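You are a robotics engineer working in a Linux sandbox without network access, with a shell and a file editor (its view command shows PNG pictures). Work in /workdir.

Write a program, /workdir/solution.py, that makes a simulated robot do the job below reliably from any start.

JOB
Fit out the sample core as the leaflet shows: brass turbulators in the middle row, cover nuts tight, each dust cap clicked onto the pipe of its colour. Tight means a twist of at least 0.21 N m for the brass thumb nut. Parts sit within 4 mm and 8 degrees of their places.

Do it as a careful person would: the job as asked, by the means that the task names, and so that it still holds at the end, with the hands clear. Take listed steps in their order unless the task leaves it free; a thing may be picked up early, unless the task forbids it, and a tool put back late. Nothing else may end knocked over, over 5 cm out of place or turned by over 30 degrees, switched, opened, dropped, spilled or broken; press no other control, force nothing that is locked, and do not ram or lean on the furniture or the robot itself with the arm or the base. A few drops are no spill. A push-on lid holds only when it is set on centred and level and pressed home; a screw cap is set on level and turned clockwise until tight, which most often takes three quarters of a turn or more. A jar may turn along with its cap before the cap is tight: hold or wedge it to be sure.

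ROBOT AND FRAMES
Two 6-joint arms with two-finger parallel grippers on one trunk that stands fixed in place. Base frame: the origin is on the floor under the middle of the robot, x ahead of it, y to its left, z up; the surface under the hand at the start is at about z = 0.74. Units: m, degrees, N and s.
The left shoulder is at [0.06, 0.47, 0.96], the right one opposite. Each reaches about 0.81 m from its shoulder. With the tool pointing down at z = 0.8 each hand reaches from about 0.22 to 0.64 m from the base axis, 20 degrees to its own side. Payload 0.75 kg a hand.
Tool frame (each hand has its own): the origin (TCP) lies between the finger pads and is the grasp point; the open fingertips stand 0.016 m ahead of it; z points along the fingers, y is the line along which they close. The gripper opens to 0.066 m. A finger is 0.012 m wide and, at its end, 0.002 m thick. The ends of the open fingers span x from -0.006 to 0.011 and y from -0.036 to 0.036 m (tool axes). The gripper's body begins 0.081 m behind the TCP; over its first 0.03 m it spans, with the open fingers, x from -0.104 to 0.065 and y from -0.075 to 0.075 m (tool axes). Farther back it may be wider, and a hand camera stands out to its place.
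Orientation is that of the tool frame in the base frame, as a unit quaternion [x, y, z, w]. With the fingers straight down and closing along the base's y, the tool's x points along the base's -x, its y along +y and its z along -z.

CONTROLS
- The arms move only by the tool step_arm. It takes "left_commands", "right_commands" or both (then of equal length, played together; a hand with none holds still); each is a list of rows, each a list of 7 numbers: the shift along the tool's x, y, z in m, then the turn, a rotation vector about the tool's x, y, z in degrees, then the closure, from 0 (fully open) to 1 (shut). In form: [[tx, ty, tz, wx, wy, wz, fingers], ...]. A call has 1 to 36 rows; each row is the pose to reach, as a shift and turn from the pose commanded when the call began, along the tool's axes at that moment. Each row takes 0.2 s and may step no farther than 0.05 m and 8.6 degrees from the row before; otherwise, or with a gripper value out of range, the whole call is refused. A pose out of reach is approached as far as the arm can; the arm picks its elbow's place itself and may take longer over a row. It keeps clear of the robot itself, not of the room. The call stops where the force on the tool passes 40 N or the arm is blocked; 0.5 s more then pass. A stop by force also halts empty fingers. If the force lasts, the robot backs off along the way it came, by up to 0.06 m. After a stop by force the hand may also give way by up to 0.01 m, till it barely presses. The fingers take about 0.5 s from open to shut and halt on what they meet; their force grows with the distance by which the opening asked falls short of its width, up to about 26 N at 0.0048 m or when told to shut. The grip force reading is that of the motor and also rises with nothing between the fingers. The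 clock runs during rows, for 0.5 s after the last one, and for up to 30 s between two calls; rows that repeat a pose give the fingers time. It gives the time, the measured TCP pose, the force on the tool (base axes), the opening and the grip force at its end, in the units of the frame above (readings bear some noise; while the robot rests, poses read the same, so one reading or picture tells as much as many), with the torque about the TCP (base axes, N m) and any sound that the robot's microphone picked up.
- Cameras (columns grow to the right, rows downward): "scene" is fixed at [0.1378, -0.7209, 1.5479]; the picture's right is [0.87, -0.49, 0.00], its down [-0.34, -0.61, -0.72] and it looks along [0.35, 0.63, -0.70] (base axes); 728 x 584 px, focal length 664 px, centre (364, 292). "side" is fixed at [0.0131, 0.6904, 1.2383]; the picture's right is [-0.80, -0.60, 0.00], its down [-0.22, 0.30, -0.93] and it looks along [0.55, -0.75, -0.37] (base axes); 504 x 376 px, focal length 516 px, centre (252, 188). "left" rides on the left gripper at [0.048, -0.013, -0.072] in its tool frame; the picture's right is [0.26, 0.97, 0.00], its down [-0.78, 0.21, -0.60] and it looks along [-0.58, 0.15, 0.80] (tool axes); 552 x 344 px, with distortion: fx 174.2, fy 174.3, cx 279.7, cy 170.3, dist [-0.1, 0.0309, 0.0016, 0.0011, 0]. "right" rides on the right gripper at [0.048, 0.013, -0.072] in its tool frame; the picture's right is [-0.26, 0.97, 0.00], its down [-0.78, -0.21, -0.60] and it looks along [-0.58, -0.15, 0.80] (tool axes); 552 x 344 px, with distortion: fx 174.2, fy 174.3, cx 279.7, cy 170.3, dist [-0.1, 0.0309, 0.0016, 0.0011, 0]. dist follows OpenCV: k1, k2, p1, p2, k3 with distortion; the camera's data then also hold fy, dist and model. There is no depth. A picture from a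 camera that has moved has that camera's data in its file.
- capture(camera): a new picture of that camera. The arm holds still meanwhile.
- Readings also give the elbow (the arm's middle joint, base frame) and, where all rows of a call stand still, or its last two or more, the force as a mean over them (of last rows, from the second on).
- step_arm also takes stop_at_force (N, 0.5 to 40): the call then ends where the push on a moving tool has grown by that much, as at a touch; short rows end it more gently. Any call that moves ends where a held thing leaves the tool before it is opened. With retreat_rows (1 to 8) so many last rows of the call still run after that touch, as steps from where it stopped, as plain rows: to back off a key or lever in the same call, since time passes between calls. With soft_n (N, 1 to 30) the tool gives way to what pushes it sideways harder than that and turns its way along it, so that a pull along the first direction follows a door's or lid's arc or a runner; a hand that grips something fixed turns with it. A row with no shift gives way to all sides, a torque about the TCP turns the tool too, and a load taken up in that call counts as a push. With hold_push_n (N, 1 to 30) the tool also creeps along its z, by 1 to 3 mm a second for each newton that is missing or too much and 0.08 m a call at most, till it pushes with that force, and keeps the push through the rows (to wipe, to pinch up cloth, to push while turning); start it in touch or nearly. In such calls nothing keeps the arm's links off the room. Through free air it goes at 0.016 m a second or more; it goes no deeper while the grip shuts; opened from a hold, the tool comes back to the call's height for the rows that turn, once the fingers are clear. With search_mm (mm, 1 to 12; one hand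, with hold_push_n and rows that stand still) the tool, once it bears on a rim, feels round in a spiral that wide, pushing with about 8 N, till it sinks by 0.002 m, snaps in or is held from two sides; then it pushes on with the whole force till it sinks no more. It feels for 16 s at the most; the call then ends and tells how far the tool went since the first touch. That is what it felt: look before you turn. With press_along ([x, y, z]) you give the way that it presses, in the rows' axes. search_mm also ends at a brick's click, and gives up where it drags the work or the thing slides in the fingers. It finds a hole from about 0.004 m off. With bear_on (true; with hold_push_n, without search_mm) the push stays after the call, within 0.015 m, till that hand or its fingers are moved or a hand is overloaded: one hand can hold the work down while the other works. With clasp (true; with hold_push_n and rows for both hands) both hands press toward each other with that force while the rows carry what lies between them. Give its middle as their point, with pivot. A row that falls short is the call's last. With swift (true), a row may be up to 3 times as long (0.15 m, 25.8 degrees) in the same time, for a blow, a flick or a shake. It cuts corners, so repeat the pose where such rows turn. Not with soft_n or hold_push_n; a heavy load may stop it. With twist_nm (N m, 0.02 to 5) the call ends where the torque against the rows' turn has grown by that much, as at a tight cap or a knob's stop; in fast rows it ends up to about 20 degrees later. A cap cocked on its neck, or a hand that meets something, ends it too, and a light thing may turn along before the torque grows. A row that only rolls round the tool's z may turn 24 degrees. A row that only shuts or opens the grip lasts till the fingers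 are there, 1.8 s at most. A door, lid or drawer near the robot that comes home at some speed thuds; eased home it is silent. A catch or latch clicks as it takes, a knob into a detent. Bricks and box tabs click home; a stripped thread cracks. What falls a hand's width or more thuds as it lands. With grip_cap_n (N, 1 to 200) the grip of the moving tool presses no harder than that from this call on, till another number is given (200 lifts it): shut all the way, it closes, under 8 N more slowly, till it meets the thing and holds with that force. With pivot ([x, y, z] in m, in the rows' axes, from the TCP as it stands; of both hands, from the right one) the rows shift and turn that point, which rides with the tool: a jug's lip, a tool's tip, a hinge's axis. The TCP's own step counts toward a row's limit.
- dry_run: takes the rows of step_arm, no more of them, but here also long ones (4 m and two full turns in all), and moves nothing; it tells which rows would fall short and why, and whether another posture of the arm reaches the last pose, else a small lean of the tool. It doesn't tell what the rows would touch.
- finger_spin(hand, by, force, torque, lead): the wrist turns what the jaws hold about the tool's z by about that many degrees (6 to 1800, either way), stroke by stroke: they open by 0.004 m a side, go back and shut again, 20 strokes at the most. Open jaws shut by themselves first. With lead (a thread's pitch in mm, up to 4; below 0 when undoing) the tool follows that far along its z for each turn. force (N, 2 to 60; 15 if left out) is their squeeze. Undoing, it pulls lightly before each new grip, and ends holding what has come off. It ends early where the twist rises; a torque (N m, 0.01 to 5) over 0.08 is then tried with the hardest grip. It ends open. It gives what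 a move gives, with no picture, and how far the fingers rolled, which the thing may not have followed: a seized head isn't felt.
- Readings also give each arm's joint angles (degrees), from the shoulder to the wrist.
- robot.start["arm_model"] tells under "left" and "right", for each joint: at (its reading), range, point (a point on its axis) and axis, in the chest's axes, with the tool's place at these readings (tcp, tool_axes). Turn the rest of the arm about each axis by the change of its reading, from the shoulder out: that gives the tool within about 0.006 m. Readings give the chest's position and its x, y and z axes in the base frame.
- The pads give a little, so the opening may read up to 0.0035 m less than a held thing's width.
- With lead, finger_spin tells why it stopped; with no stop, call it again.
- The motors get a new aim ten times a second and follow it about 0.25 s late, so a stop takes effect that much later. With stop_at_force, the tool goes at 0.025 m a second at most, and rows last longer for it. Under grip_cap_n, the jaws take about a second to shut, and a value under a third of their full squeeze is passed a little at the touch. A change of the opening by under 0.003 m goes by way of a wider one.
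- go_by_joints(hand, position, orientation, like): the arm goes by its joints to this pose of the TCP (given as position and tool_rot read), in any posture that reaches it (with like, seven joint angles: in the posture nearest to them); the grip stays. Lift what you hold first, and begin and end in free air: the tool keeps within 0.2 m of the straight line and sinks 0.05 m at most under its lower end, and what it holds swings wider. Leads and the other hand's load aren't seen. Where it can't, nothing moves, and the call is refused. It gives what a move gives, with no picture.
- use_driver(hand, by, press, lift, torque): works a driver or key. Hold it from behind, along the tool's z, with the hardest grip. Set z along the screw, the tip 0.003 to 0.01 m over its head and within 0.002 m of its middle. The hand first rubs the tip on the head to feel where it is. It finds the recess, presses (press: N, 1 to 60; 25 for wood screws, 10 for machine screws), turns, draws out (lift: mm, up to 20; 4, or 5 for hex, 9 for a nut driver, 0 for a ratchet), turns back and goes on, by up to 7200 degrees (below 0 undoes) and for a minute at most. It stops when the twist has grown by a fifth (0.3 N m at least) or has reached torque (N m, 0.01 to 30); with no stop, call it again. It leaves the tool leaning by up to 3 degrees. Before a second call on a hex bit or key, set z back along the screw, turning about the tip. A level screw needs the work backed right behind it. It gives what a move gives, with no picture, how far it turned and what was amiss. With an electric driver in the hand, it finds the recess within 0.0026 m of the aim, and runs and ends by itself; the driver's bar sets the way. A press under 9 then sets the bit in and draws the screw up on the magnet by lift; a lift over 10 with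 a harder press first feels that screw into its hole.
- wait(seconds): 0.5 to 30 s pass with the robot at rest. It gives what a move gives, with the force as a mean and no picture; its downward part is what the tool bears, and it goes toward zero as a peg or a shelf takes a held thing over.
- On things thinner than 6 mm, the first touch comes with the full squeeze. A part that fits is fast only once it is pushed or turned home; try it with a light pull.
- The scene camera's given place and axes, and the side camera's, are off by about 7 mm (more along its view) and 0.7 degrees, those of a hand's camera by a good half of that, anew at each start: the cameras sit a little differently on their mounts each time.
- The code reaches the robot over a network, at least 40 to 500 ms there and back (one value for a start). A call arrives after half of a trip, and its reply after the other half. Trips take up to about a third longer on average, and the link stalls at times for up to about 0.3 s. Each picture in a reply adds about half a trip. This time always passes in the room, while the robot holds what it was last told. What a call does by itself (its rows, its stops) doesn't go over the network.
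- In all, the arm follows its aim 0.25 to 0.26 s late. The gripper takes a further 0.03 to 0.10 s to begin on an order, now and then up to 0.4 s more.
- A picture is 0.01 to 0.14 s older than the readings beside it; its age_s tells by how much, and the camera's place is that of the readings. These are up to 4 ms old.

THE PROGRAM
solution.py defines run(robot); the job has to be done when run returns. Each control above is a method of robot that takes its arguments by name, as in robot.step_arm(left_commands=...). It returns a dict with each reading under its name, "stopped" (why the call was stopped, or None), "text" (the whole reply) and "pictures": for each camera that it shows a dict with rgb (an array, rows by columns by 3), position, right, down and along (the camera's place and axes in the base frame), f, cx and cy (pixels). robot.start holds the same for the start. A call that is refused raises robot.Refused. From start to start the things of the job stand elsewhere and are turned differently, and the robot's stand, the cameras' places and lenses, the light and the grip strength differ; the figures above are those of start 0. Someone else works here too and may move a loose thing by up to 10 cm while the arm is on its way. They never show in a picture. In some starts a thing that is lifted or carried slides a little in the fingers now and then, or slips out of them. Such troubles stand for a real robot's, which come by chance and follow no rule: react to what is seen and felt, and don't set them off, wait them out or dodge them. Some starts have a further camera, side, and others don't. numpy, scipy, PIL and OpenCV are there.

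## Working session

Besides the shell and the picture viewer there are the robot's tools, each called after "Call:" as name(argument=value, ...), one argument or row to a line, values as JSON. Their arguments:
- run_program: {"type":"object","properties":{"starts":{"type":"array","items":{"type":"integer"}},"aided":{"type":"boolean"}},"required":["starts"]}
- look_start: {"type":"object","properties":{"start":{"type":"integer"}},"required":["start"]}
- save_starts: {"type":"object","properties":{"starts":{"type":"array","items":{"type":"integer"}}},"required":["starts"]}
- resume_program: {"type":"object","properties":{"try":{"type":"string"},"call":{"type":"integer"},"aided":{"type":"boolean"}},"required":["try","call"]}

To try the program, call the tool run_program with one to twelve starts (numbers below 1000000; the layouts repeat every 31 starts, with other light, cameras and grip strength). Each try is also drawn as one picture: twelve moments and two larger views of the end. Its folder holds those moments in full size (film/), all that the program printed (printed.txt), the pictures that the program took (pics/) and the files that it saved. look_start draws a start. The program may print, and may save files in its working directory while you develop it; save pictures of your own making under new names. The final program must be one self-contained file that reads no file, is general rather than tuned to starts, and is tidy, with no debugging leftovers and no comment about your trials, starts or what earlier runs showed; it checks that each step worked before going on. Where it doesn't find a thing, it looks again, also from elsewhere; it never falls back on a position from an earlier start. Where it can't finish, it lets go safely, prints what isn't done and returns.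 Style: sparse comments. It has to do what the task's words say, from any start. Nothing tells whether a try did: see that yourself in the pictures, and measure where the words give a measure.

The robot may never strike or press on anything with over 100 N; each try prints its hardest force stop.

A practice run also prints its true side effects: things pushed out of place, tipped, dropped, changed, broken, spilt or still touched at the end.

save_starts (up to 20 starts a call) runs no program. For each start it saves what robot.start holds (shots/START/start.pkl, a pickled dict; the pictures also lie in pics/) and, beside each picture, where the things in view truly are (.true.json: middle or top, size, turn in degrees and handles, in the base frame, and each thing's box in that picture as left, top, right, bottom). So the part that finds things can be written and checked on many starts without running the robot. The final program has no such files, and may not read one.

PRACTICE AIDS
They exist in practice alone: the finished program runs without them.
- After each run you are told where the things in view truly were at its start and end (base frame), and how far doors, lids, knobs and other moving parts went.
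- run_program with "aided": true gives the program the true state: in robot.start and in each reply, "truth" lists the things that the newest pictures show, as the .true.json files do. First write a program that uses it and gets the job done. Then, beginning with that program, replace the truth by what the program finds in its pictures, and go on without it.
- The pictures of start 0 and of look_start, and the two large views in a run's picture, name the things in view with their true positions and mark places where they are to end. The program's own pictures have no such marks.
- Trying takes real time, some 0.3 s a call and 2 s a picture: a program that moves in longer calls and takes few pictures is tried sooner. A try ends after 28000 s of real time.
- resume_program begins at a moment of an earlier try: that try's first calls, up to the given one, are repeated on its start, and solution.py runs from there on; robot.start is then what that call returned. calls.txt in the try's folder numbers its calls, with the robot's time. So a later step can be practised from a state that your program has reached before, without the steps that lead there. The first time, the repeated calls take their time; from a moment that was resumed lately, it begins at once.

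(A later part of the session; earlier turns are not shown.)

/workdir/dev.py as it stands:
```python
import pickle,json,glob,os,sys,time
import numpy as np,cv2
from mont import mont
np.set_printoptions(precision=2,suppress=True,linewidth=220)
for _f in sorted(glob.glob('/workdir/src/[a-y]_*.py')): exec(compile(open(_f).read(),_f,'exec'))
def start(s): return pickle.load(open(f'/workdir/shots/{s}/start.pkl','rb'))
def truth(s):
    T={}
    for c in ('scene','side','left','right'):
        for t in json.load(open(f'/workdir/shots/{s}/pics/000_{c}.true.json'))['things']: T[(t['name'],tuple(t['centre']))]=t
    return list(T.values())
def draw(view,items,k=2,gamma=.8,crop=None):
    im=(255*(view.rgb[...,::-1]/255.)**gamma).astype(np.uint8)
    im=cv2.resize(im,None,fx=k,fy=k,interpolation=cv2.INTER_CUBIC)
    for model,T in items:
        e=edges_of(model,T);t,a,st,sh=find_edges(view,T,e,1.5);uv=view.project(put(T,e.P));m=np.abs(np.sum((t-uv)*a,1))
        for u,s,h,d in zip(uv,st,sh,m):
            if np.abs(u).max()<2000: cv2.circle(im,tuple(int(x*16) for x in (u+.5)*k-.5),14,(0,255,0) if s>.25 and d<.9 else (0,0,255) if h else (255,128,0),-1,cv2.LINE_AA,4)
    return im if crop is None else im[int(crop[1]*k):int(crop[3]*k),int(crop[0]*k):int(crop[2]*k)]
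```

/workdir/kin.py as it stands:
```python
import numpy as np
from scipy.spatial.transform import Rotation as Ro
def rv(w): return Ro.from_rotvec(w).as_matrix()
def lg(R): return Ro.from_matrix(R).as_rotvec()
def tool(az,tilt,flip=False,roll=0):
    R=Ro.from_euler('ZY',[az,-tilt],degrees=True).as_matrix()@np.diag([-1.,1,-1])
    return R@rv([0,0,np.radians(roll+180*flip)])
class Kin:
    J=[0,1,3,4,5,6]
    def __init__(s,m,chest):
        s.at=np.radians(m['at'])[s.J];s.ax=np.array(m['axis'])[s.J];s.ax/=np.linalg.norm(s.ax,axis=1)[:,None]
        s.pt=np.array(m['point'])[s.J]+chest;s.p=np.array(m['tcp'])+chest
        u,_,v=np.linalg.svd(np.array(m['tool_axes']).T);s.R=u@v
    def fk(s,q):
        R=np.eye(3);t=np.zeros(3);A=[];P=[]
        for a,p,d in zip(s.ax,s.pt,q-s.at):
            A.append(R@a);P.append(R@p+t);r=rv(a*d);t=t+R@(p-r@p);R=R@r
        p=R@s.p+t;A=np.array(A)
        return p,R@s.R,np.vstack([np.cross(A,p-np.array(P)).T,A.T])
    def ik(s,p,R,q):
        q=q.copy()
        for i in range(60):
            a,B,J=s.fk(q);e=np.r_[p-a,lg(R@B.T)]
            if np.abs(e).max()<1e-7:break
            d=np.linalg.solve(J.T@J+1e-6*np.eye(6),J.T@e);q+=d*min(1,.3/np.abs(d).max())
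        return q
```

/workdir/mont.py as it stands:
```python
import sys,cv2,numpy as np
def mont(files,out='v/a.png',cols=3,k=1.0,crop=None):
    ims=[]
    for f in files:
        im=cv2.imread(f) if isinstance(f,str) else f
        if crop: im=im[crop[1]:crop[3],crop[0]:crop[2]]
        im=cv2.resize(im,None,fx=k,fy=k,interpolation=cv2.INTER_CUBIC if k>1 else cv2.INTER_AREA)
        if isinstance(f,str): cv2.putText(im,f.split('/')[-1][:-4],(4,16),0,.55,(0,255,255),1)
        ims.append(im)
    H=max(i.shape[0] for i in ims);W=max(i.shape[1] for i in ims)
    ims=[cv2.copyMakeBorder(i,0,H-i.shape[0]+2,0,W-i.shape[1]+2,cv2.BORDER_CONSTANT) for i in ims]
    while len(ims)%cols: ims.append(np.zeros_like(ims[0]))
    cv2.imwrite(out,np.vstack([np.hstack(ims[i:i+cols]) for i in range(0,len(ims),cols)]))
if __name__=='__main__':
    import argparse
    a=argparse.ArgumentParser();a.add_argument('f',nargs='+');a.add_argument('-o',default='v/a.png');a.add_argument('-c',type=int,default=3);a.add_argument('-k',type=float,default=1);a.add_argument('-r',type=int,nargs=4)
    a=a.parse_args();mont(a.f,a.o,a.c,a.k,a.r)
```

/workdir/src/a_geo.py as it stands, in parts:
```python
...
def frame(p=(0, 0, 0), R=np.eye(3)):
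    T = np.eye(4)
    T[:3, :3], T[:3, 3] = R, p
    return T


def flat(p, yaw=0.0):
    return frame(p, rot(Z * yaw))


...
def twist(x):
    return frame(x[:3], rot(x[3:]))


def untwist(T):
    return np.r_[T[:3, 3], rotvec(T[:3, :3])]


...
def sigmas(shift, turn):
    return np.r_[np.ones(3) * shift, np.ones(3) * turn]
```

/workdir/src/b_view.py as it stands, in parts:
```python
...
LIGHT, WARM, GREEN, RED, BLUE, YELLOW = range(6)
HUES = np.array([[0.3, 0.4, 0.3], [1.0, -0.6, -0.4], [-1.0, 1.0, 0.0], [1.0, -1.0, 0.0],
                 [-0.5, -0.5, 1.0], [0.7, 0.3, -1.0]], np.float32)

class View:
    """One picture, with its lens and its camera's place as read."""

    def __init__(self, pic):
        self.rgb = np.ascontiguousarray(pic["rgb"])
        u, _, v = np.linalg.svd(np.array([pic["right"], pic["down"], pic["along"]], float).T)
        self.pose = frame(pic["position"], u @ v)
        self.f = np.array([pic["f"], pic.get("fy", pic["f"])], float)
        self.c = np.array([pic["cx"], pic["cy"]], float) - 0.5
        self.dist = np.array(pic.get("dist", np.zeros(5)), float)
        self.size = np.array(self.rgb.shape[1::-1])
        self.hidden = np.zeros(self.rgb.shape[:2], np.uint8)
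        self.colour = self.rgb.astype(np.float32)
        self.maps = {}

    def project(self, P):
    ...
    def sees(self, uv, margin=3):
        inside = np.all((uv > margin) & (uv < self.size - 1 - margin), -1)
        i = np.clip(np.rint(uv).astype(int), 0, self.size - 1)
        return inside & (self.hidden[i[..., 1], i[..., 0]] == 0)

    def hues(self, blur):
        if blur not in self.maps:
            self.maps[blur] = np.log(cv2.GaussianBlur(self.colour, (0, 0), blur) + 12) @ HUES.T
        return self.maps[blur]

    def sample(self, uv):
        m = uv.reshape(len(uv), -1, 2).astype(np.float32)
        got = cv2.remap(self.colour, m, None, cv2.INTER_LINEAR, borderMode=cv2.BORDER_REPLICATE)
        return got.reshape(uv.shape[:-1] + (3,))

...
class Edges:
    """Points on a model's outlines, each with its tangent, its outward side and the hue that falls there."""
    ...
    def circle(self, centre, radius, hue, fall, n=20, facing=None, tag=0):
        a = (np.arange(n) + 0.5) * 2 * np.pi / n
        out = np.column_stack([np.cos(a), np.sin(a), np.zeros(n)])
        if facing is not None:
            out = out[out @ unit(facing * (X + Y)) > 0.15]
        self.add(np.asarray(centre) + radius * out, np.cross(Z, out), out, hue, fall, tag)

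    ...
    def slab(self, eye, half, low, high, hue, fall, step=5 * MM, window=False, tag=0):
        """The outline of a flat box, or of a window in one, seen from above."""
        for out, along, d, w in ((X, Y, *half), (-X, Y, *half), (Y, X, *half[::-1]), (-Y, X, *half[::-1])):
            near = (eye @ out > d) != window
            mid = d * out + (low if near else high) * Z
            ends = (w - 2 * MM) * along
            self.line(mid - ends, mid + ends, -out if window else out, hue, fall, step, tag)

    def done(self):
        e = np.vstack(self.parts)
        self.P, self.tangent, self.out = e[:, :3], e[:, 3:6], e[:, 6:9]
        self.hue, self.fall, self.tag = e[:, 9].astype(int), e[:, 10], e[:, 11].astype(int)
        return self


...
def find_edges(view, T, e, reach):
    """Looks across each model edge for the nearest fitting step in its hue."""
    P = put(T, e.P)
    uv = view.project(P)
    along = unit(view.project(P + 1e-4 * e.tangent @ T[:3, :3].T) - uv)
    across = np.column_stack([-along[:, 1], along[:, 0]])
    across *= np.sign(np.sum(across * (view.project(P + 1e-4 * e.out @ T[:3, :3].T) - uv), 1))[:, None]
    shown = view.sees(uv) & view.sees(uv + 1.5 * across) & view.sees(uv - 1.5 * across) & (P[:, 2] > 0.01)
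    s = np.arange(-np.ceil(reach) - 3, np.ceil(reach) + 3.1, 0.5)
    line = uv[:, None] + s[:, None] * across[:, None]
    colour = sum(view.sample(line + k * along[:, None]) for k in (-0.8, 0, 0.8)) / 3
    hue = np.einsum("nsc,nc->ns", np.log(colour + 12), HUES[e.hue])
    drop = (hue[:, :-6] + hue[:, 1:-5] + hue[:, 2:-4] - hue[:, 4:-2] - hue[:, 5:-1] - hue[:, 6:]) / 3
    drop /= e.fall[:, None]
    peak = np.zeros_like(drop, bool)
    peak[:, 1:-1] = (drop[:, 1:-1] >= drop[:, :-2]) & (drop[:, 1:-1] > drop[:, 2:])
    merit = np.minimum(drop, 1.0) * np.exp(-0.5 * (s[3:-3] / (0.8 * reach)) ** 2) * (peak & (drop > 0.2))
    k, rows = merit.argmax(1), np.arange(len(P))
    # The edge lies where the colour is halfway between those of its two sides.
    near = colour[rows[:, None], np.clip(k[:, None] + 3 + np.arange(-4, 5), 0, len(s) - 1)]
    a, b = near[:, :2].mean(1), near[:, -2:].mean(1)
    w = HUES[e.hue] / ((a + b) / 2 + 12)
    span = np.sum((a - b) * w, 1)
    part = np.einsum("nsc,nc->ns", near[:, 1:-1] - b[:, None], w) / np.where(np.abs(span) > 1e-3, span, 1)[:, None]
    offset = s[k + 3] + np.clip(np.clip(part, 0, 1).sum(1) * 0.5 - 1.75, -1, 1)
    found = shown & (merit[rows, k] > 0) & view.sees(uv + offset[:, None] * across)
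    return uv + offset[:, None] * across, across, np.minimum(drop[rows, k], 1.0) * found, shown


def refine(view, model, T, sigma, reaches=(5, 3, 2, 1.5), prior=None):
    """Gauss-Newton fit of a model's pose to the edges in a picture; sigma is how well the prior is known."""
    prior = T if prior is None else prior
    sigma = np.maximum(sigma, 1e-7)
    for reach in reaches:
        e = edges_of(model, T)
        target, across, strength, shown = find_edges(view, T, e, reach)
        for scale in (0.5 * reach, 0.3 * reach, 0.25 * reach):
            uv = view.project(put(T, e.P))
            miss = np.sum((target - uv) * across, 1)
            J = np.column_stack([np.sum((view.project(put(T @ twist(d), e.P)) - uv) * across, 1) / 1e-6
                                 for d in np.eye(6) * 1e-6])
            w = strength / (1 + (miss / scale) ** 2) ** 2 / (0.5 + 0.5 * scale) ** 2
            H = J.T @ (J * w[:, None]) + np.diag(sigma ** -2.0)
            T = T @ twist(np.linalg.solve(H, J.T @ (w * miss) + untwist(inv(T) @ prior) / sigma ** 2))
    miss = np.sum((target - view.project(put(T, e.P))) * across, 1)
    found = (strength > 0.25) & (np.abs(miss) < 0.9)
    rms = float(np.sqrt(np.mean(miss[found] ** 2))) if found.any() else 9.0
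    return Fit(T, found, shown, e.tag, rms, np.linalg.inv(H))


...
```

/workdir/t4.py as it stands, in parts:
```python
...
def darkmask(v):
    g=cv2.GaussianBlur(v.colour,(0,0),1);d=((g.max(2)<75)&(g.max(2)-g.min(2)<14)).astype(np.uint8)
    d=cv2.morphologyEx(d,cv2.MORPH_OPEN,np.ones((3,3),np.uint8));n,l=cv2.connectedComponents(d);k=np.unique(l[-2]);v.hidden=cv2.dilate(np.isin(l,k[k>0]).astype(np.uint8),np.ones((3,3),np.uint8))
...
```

View /workdir/v/a.png

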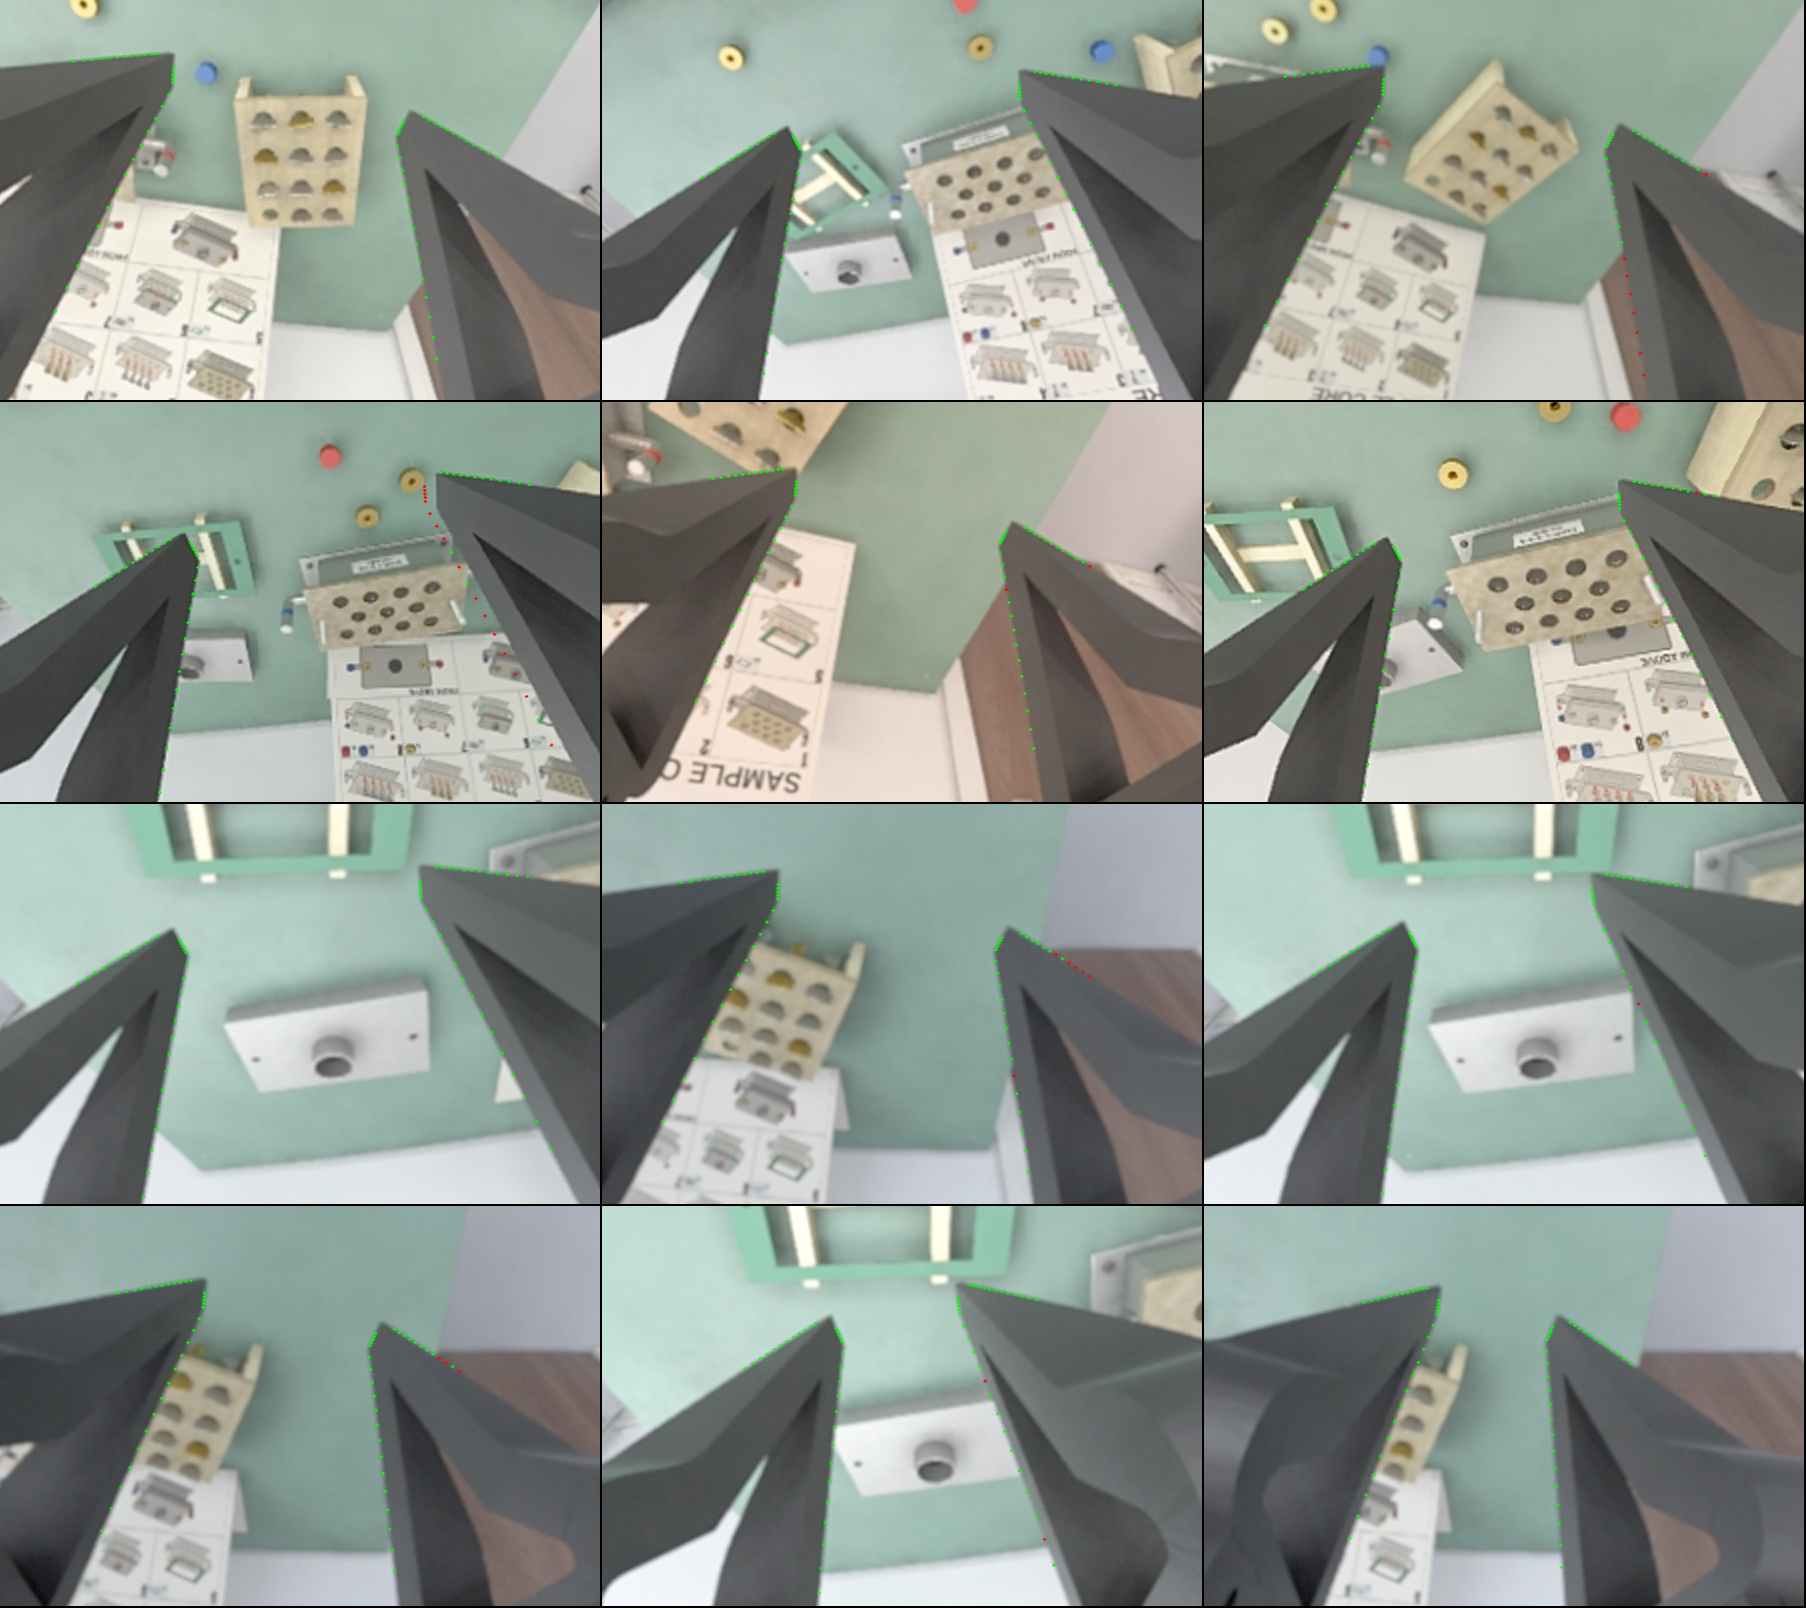

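```bash
cd /workdir; cat > bundle.py <<'E'
from dev import *
def bundle(make,th,sig,items,reaches=(2,1.5,1.5),bias=False):
    th=np.array(th,float);th0=th.copy();n=len(th);Ts=[T for v,T in items];sig=np.maximum(sig,1e-8)
    for reach in reaches:
        H=np.diag(sig**-2.);g=-(th-th0)/sig**2;loc=[];al=[]
        for (v,_),T in zip(items,Ts):
            eye=inv(T)[:3,3];e=make(th)(eye).done();t,a,st,sh=find_edges(v,T,e,reach)
            f=lambda P,T:np.sum((v.project(put(T,P))-t)*a,1)
            r=f(e.P,T);Jt=[]
            for d in np.eye(n)*1e-7:
                P=make(th+d)(eye).done().P;Jt.append((f(P,T)-r)/1e-7 if len(P)==len(r) else r*0)
            Jt=np.column_stack(Jt);Jp=np.column_stack([(f(e.P,T@twist(d))-r)/1e-6 for d in np.eye(6)*1e-6])
            w=st/(1+(r/(.4*reach))**2)**2/.3**2
            A=Jp.T@(Jp*w[:,None])+np.diag(sigmas(.02,.1)**-2);B=Jp.T@(Jt*w[:,None]);gp=-Jp.T@(w*r);Ai=np.linalg.inv(A)
            H=H+Jt.T@(Jt*w[:,None])-B.T@Ai@B;g=g-Jt.T@(w*r)-B.T@Ai@gp;loc.append((Ai,B,gp));al+=list(np.abs(r[st>.25]))
        d=np.linalg.solve(H,g);th=th+d;Ts=[T@twist(Ai@(gp-B@d)) for T,(Ai,B,gp) in zip(Ts,loc)]
    return th,Ts,np.median(al),np.sqrt(np.diag(np.linalg.inv(H)))
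def handpics(run):
    return [m for m in pickle.load(open(f'runs/{run}/log.pkl','rb')) if m[0]=='pic' and m[1] in('left','right')]
E
cat > t7.py <<'E'
from bundle import *
from t4 import darkmask
import dev
F=pickle.load(open('corefits.pkl','rb'))
def make(th):
    dx,p,r,hx,hy,tk=th
    def core(eye):
        e=Edges()
        for h in [(dx,y*p,0) for y in(-1.5,-.5,.5,1.5)]+[(0,y*p,0) for y in(-1,0,1)]+[(-dx,y*p,0) for y in(-1.5,-.5,.5,1.5)]: e.circle(h,r,LIGHT,-.6,24)
        e.slab(eye,(hx,hy),-tk,0,WARM,.2,step=.0051,tag=1)
        return e
    return core
for s in (0,2,9,13):
    L=handpics(f'005_start{s}')
    for h in('left','right'):
      for lin in (1,2.2):
        items=[]
        for i,c,T,sh in F[s][::2]:
            if c==h and sh>.6:
                v=View(L[i][2]['pictures'][h]);darkmask(v)
                v.colour=(255*(v.colour/255)**lin).astype(np.float32)
                items.append((v,T))
        th,Ts,med,sd=bundle(make,[.032,.038,.0105,.062,.1,.004],np.array([1,0,1,1,1,1])*2e-3,items)
        print(s,h,lin,len(items),th*1e3,'%.3f'%med)
E
python t7.py
```

```text
0 left 1 15 [ 32.05  38.    10.14  62.36 100.29   3.68] 0.126
0 left 2.2 15 [ 32.02  38.    10.39  62.14 100.08   3.07] 0.074
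0 right 1 10 [ 32.09  38.    10.27  62.01 100.24   4.48] 0.095
0 right 2.2 10 [ 32.04  38.    10.42  62.03 100.05   3.2 ] 0.090
2 left 1 15 [ 32.02  38.    10.08  62.51 100.47   3.75] 0.130
2 left 2.2 15 [ 32.    38.    10.33  62.34 100.19   3.51] 0.082
2 right 1 10 [ 32.07  38.    10.36  62.45 100.15   2.63] 0.073
2 right 2.2 10 [ 32.05  38.    10.44  62.24 100.05   2.77] 0.070
9 left 1 15 [ 32.03  38.     9.95  62.5  100.3    2.57] 0.172
9 left 2.2 15 [ 32.03  38.    10.26  62.31 100.17   2.36] 0.088
9 right 1 10 [ 32.04  38.    10.32  62.19 100.08   2.07] 0.074
9 right 2.2 10 [ 32.03  38.    10.43  62.09 100.01   2.17] 0.072
13 left 1 11 [ 32.03  38.     9.76  62.57 100.4    2.51] 0.194
13 left 2.2 11 [ 32.02  38.    10.16  62.31 100.18   2.68] 0.107
13 right 1 10 [ 32.1   38.    10.13  62.28 100.29   2.74] 0.157
13 right 2.2 10 [ 32.06  38.    10.3   62.17 100.16   2.44] 0.121
```

```bash
cd /workdir; python - <<'E'
import re
s=open('src/b_view.py').read()
s=s.replace('''        self.colour = self.rgb.astype(np.float32)
''','''        self.light = (self.rgb.astype(np.float32) / 255) ** 2.2
''')
s=s.replace('''np.log(cv2.GaussianBlur(self.colour, (0, 0), blur) + 12) @ HUES.T''','''logs(cv2.GaussianBlur(self.light, (0, 0), blur)) @ HUES.T''')
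s=s.replace('cv2.remap(self.colour,','cv2.remap(self.light,')
s=s.replace('''class View:''','''def logs(light):
    return np.log(light + 0.006) / 2.2


class View:''')
a=s.index('    s = np.arange(-np.ceil(reach) - 3');b=s.index('def refine')
s=s[:a]+'''    s = np.arange(-np.ceil(reach) - 4, np.ceil(reach) + 4.1, 0.5)
    line = uv[:, None] + s[:, None] * across[:, None]
    light = sum(view.sample(line + k * along[:, None]) for k in (-0.8, 0, 0.8)) / 3
    hue = np.einsum("nsc,nc->ns", logs(light), HUES[e.hue])
    drop = np.zeros_like(hue)
    drop[:, 3:-3] = (hue[:, :-6] + hue[:, 1:-5] + hue[:, 2:-4] - hue[:, 4:-2] - hue[:, 5:-1] - hue[:, 6:]) / 3
    drop /= e.fall[:, None]
    peak = (drop >= np.roll(drop, 1, 1)) & (drop > np.roll(drop, -1, 1)) & (drop > 0.2) & (np.abs(s) < reach + 1)
    merit = np.minimum(drop, 1.0) * np.exp(-0.5 * (s / (0.8 * reach)) ** 2) * peak
    k, rows = merit.argmax(1), np.arange(len(P))
    offset = s[k]
    for _ in range(2):  # the edge lies where the light is halfway between that of its two sides
        mid = np.rint((offset - s[0]) / 0.5).astype(int)
        near = light[rows[:, None], np.clip(mid[:, None] + np.arange(-5, 6), 0, len(s) - 1)]
        a, b = near[:, :2].mean(1), near[:, -2:].mean(1)
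        w = HUES[e.hue] / ((a + b) / 2 + 0.006)
        span = np.sum((a - b) * w, 1)
        part = np.einsum("nsc,nc->ns", near[:, 2:-2] - b[:, None], w) / np.where(abs(span) > 1e-3, span, 1)[:, None]
        offset = np.clip(s[0] + 0.5 * (mid + np.clip(part, 0, 1).sum(1) - 3.5), s[k] - 1.5, s[k] + 1.5)
    found = shown & (merit[rows, k] > 0) & view.sees(uv + offset[:, None] * across)
    return uv + offset[:, None] * across, across, np.minimum(drop[rows, k], 1.0) * found, shown


'''+s[b:]
open('src/b_view.py','w').write(s)
s=open('t4.py').read().replace('v.colour','v.rgb.astype(np.float32)');open('t4.py','w').write(s)
s=open('t7.py').read().replace('(1,2.2)','(1,)').replace('v.colour=','#');open('t7.py','w').write(s)
E
python t7.py
cat > t8.py <<'E'
from bundle import *
from t4 import darkmask
from kin import Kin
from scipy.optimize import least_squares
F=pickle.load(open('corefits.pkl','rb'));C=pickle.load(open('cores.pkl','rb'))
def core(eye):
    e=Edges()
    for h in [(.032,y*.038,0) for y in(-1.5,-.5,.5,1.5)]+[(0,y*.038,0) for y in(-1,0,1)]+[(-.032,y*.038,0) for y in(-1.5,-.5,.5,1.5)]: e.circle(h,.0104,LIGHT,-.6,24)
    e.slab(eye,(.062,.1),-.003,0,WARM,.2,step=.0051,tag=1)
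    return e
out={}
for s in (0,2,9,13):
    L=handpics(f'005_start{s}');st=start(s)
    for h in('left','right'):
        K=Kin(st['arm_model'][h],np.array([0,0,.96]));mount=inv(frame(st[h+'_position'],Rotation.from_quat(st[h+'_tool_rot']).as_matrix()))@View(st['pictures'][h]).pose
        D=[]
        for i,c,T,sh in F[s]:
            if c==h and sh>.6:
                v=View(L[i][2]['pictures'][h]);darkmask(v);f=refine(v,core,T,sigmas(.02,.1),(2,1.5,1.5))
                tl=v.pose@inv(mount);q=K.ik(tl[:3,3],tl[:3,:3],L[i][4]);D.append((q,f.T,f.cov,i))
        out[s,h]=(K,mount,D)
pickle.dump(out,open('kinfit.pkl','wb'))
E
python t8.py
```

```text
0 left 1 15 [31.97 38.   10.42 61.87 99.89  3.88] 0.075
0 right 1 10 [32.03 38.   10.43 61.98 99.87  3.2 ] 0.076
2 left 1 15 [ 31.96  38.    10.39  61.89 100.     4.79] 0.078
2 right 1 10 [32.05 38.   10.43 61.97 99.91  3.72] 0.073
9 left 1 15 [ 31.96  38.    10.4   61.92 100.     3.28] 0.069
9 right 1 10 [32.04 38.   10.43 61.99 99.9   2.88] 0.069
13 left 1 11 [ 31.98  38.    10.38  61.92 100.     3.52] 0.083
13 right 1 10 [32.03 38.   10.42 62.02 99.91  2.87] 0.071
```

```bash
cd /workdir; cat > t9.py <<'E'
from dev import *
from kin import Kin,rv
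from scipy.optimize import least_squares
O=pickle.load(open('kinfit.pkl','rb'));C=pickle.load(open('cores.pkl','rb'))
def chain(K,q):
    R=np.eye(3);t=np.zeros(3);A=[];P=[]
    for a,p,d in zip(K.ax,K.pt,q-K.at):
        A.append(R@a);P.append(R@p+t);r=rv(a*d);t=t+R@(p-r@p);R=R@r
    return np.array(A),np.array(P),R@K.p+t,R@K.R
def torque(K,q):
    A,P,p,R=chain(K,q)
    ms=[(1,.8,(P[1]*.3+P[2]*.7)),(2,.75,(P[2]*.4+P[4]*.6)),(5,.75,p-.12*R[:,2]-.01*R[:,0])]
    return np.array([sum(m*9.81*A[j]@np.cross(c-P[j],-Z) for k,m,c in ms if k>=j) for j in range(6)])
for s in (0,2,9,13):
  for mode in(0,1):
    def res(x,show=False):
        W=flat([x[0],x[1],.812+x[3]],x[2]);r=[x[3]/.001]
        for j,h in enumerate(('left','right')):
            K,mount,D=O[s,h];y=x[4+18*j:22+18*j];E=[]
            for q,T,cov,i in D:
                tq=torque(K,q);p,R,_=K.fk(q+y[:6]+y[12:]*tq);pred=inv(frame(p,R)@mount@twist(y[6:12]))@W
                e=untwist(inv(T)@pred);E.append(e);r+=list(np.linalg.solve(np.linalg.cholesky(cov*.3+np.diag(sigmas(.0003,.1*DEG)**2)),e))
            r+=list(y[:6]/(3*DEG))+list(y[6:12]/np.array([.0025,.0025,.004,.006,.006,.006]))+list(y[12:]/(np.array([.01,.5,1,3,3,3])*DEG if mode else 1e-6))
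            if show:
                E=np.array(E);print(s,mode,h,'off',y[:6]/DEG,'sag',y[12:]/DEG,'cam',y[6:9]*1e3,'rms',E[:,:3].std(0)*1e3,E[:,3:].std(0)/DEG,'max',np.abs(E[:,:3]).max()*1e3)
                if s==9 and mode and j==0: print(np.c_[[d[3] for d in D],E[:,:3]*1e3,E[:,3:]/DEG])
        return np.array(r)
    x=least_squares(res,np.r_[C[s][:2],0,0,np.zeros(36)],x_scale=1e-3,max_nfev=6).x;res(x,True);print(x[:4]*[1e3,1e3,1/DEG,1e3])
E
time python t9.py
```

```text
0 0 left off [-0.83 -0.28  0.29  1.91  1.82 -1.97] sag [ 0.  0.  0. -0.  0.  0.] cam [1.91 2.17 1.99] rms [0.2  0.19 0.2 ] [0.05 0.05 0.03] max 0.5737904347273837
0 0 right off [ 0.19 -0.32  0.58  0.7  -0.62  5.75] sag [-0. -0. -0. -0.  0. -0.] cam [-1.11 -2.19 -0.13] rms [0.19 0.16 0.13] [0.04 0.04 0.02] max 0.3664703814130199
[532.11 -67.74   0.55   1.  ]
0 1 left off [-0.86 -1.15 -0.47  1.89  1.79 -1.95] sag [ 0.    0.07  0.29  0.15 -0.22 -0.  ] cam [1.88 1.89 2.55] rms [0.2  0.18 0.16] [0.04 0.05 0.03] max 0.5558943917302606
0 1 right off [ 0.23 -0.13  0.81  0.7  -0.65  5.76] sag [ 0.   -0.01 -0.1  -0.05  0.21 -0.05] cam [-1.12 -2.29 -0.1 ] rms [0.18 0.16 0.12] [0.04 0.04 0.02] max 0.38022014468962195
[532.13 -67.16   0.59   0.79]
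2 0 left off [ 0.25  0.43 -0.59 -2.29  0.82  2.3 ] sag [-0. -0. -0. -0. -0.  0.] cam [-0.21  0.5  -6.21] rms [0.17 0.12 0.16] [0.03 0.03 0.03] max 0.3644827443093218
2 0 right off [ 0.67  0.52 -0.78 -0.62 -1.36  0.9 ] sag [ 0. -0.  0. -0. -0.  0.] cam [-0.1  -4.4   0.35] rms [0.18 0.11 0.15] [0.03 0.05 0.02] max 0.44351915356796723
[538.05 -65.3    0.39  -0.19]
2 1 left off [ 0.24  1.02 -0.81 -2.3   0.84  2.31] sag [ 0.   -0.06  0.03 -0.12 -0.01  0.18] cam [-0.21  0.65 -6.43] rms [0.16 0.13 0.15] [0.03 0.03 0.03] max 0.3581278889651096
2 1 right off [ 0.66  0.67 -1.22 -0.63 -1.32  0.88] sag [ 0.   -0.01  0.11 -0.09 -0.18  0.  ] cam [-0.18 -4.27  0.24] rms [0.18 0.11 0.14] [0.03 0.05 0.02] max 0.4127502970111968
[538.29 -65.32   0.4   -0.26]
9 0 left off [ 1.49 -0.17  0.19 -1.55 -1.14 -1.57] sag [ 0.  0.  0. -0.  0.  0.] cam [ 2.13  6.27 -0.47] rms [0.21 0.22 0.28] [0.05 0.06 0.03] max 0.8771574291194795
9 0 right off [-1.74 -0.43  0.43  3.28  2.61  0.07] sag [ 0. -0.  0.  0.  0.  0.] cam [-2.88 -1.63 -4.04] rms [0.18 0.21 0.2 ] [0.03 0.06 0.03] max 0.4514995466074201
[529.53 -74.64  -0.91   1.26]
9 1 left off [ 1.48 -1.12  0.12 -1.54 -1.25 -1.58] sag [-0.    0.08  0.1   0.25  0.05  0.11] cam [2.11 5.81 0.29] rms [0.21 0.22 0.28] [0.05 0.05 0.03] max 0.8726699178182584
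[[ 0.   -0.06  0.07  0.05 -0.08  0.01 -0.03]
 [ 1.   -0.   -0.1  -0.05 -0.01 -0.   -0.02]
 [ 2.    0.46 -0.78  0.85 -0.1  -0.15  0.02]
 [ 3.   -0.47  0.35 -0.87  0.06  0.1   0.02]
 [ 4.    0.07  0.33 -0.04  0.01  0.02  0.  ]
 [ 5.    0.11  0.27 -0.2  -0.03 -0.01 -0.02]
 [ 6.   -0.12  0.02 -0.03 -0.    0.01 -0.  ]
 [ 7.    0.11 -0.13  0.09 -0.01 -0.01  0.03]
 [ 8.   -0.19  0.16 -0.41  0.06  0.04  0.03]
 [ 9.    0.05  0.   -0.13  0.03 -0.03  0.05]
 [10.    0.29 -0.1   0.13  0.01 -0.04 -0.01]
 [11.    0.19  0.04 -0.09 -0.01 -0.08  0.  ]
 [12.    0.21 -0.06  0.2   0.03 -0.   -0.  ]
 [13.   -0.07  0.11 -0.06 -0.02  0.   -0.02]
 [14.   -0.04  0.02 -0.   -0.02 -0.   -0.  ]
 [15.    0.01 -0.16 -0.05  0.    0.02 -0.  ]
 [16.   -0.06  0.05  0.04 -0.02  0.04 -0.03]
 [17.   -0.04  0.12 -0.03 -0.01 -0.01 -0.04]
 [18.    0.01 -0.19  0.15 -0.04  0.01 -0.01]
 [19.    0.07 -0.06 -0.15 -0.02  0.   -0.03]
 [20.    0.17  0.05 -0.03  0.01 -0.01 -0.02]
 [21.    0.01 -0.05  0.25 -0.02 -0.04 -0.05]
 [22.   -0.67  0.37  0.53  0.18  0.16  0.09]
 [23.   -0.12  0.02 -0.11  0.02 -0.   -0.04]
 [24.    0.01  0.01 -0.03  0.07  0.01  0.05]
 [25.   -0.03 -0.18  0.16 -0.01  0.08 -0.  ]
 [26.    0.11  0.06  0.02 -0.09  0.02  0.  ]
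 [27.   -0.34  0.29  0.27 -0.07  0.06  0.  ]
 [28.    0.04 -0.15 -0.04 -0.02 -0.01 -0.01]]
9 1 right off [-1.72 -0.22  0.12  3.29  2.63  0.08] sag [-0.   -0.03  0.09  0.43  0.08  0.08] cam [-2.83 -1.66 -3.66] rms [0.18 0.2  0.2 ] [0.04 0.05 0.02] max 0.4663380265806788
[529.49 -74.37  -0.91   0.96]
13 0 left off [ 0.05 -0.39  0.3   1.27 -0.79  0.25] sag [ 0.  0.  0. -0.  0. -0.] cam [ 3.37 -1.13 -1.02] rms [0.16 0.16 0.1 ] [0.02 0.03 0.02] max 0.4191455163151392
13 0 right off [ 0.32 -0.12  0.03 -1.51  0.71  3.5 ] sag [-0.  0. -0.  0. -0. -0.] cam [-0.41 -2.05  6.78] rms [0.12 0.16 0.14] [0.03 0.04 0.03] max 0.36660569183587927
[534.21 -73.34  -0.21   0.68]
13 1 left off [ 0.07 -0.48 -0.23  1.27 -0.74  0.25] sag [-0.    0.01  0.15 -0.01 -0.18 -0.1 ] cam [ 3.35 -1.09 -0.98] rms [0.16 0.15 0.09] [0.02 0.03 0.02] max 0.41934500776859285
13 1 right off [ 0.32 -0.24 -0.18 -1.5   0.76  3.51] sag [ 0.    0.01  0.09  0.13 -0.25 -0.02] cam [-0.35 -1.92  6.76] rms [0.13 0.15 0.13] [0.03 0.04 0.03] max 0.3204097296314635
[533.96 -73.5   -0.23   0.67]
real	0m40.299s
user	0m43.684s
sys	0m0.034s
```

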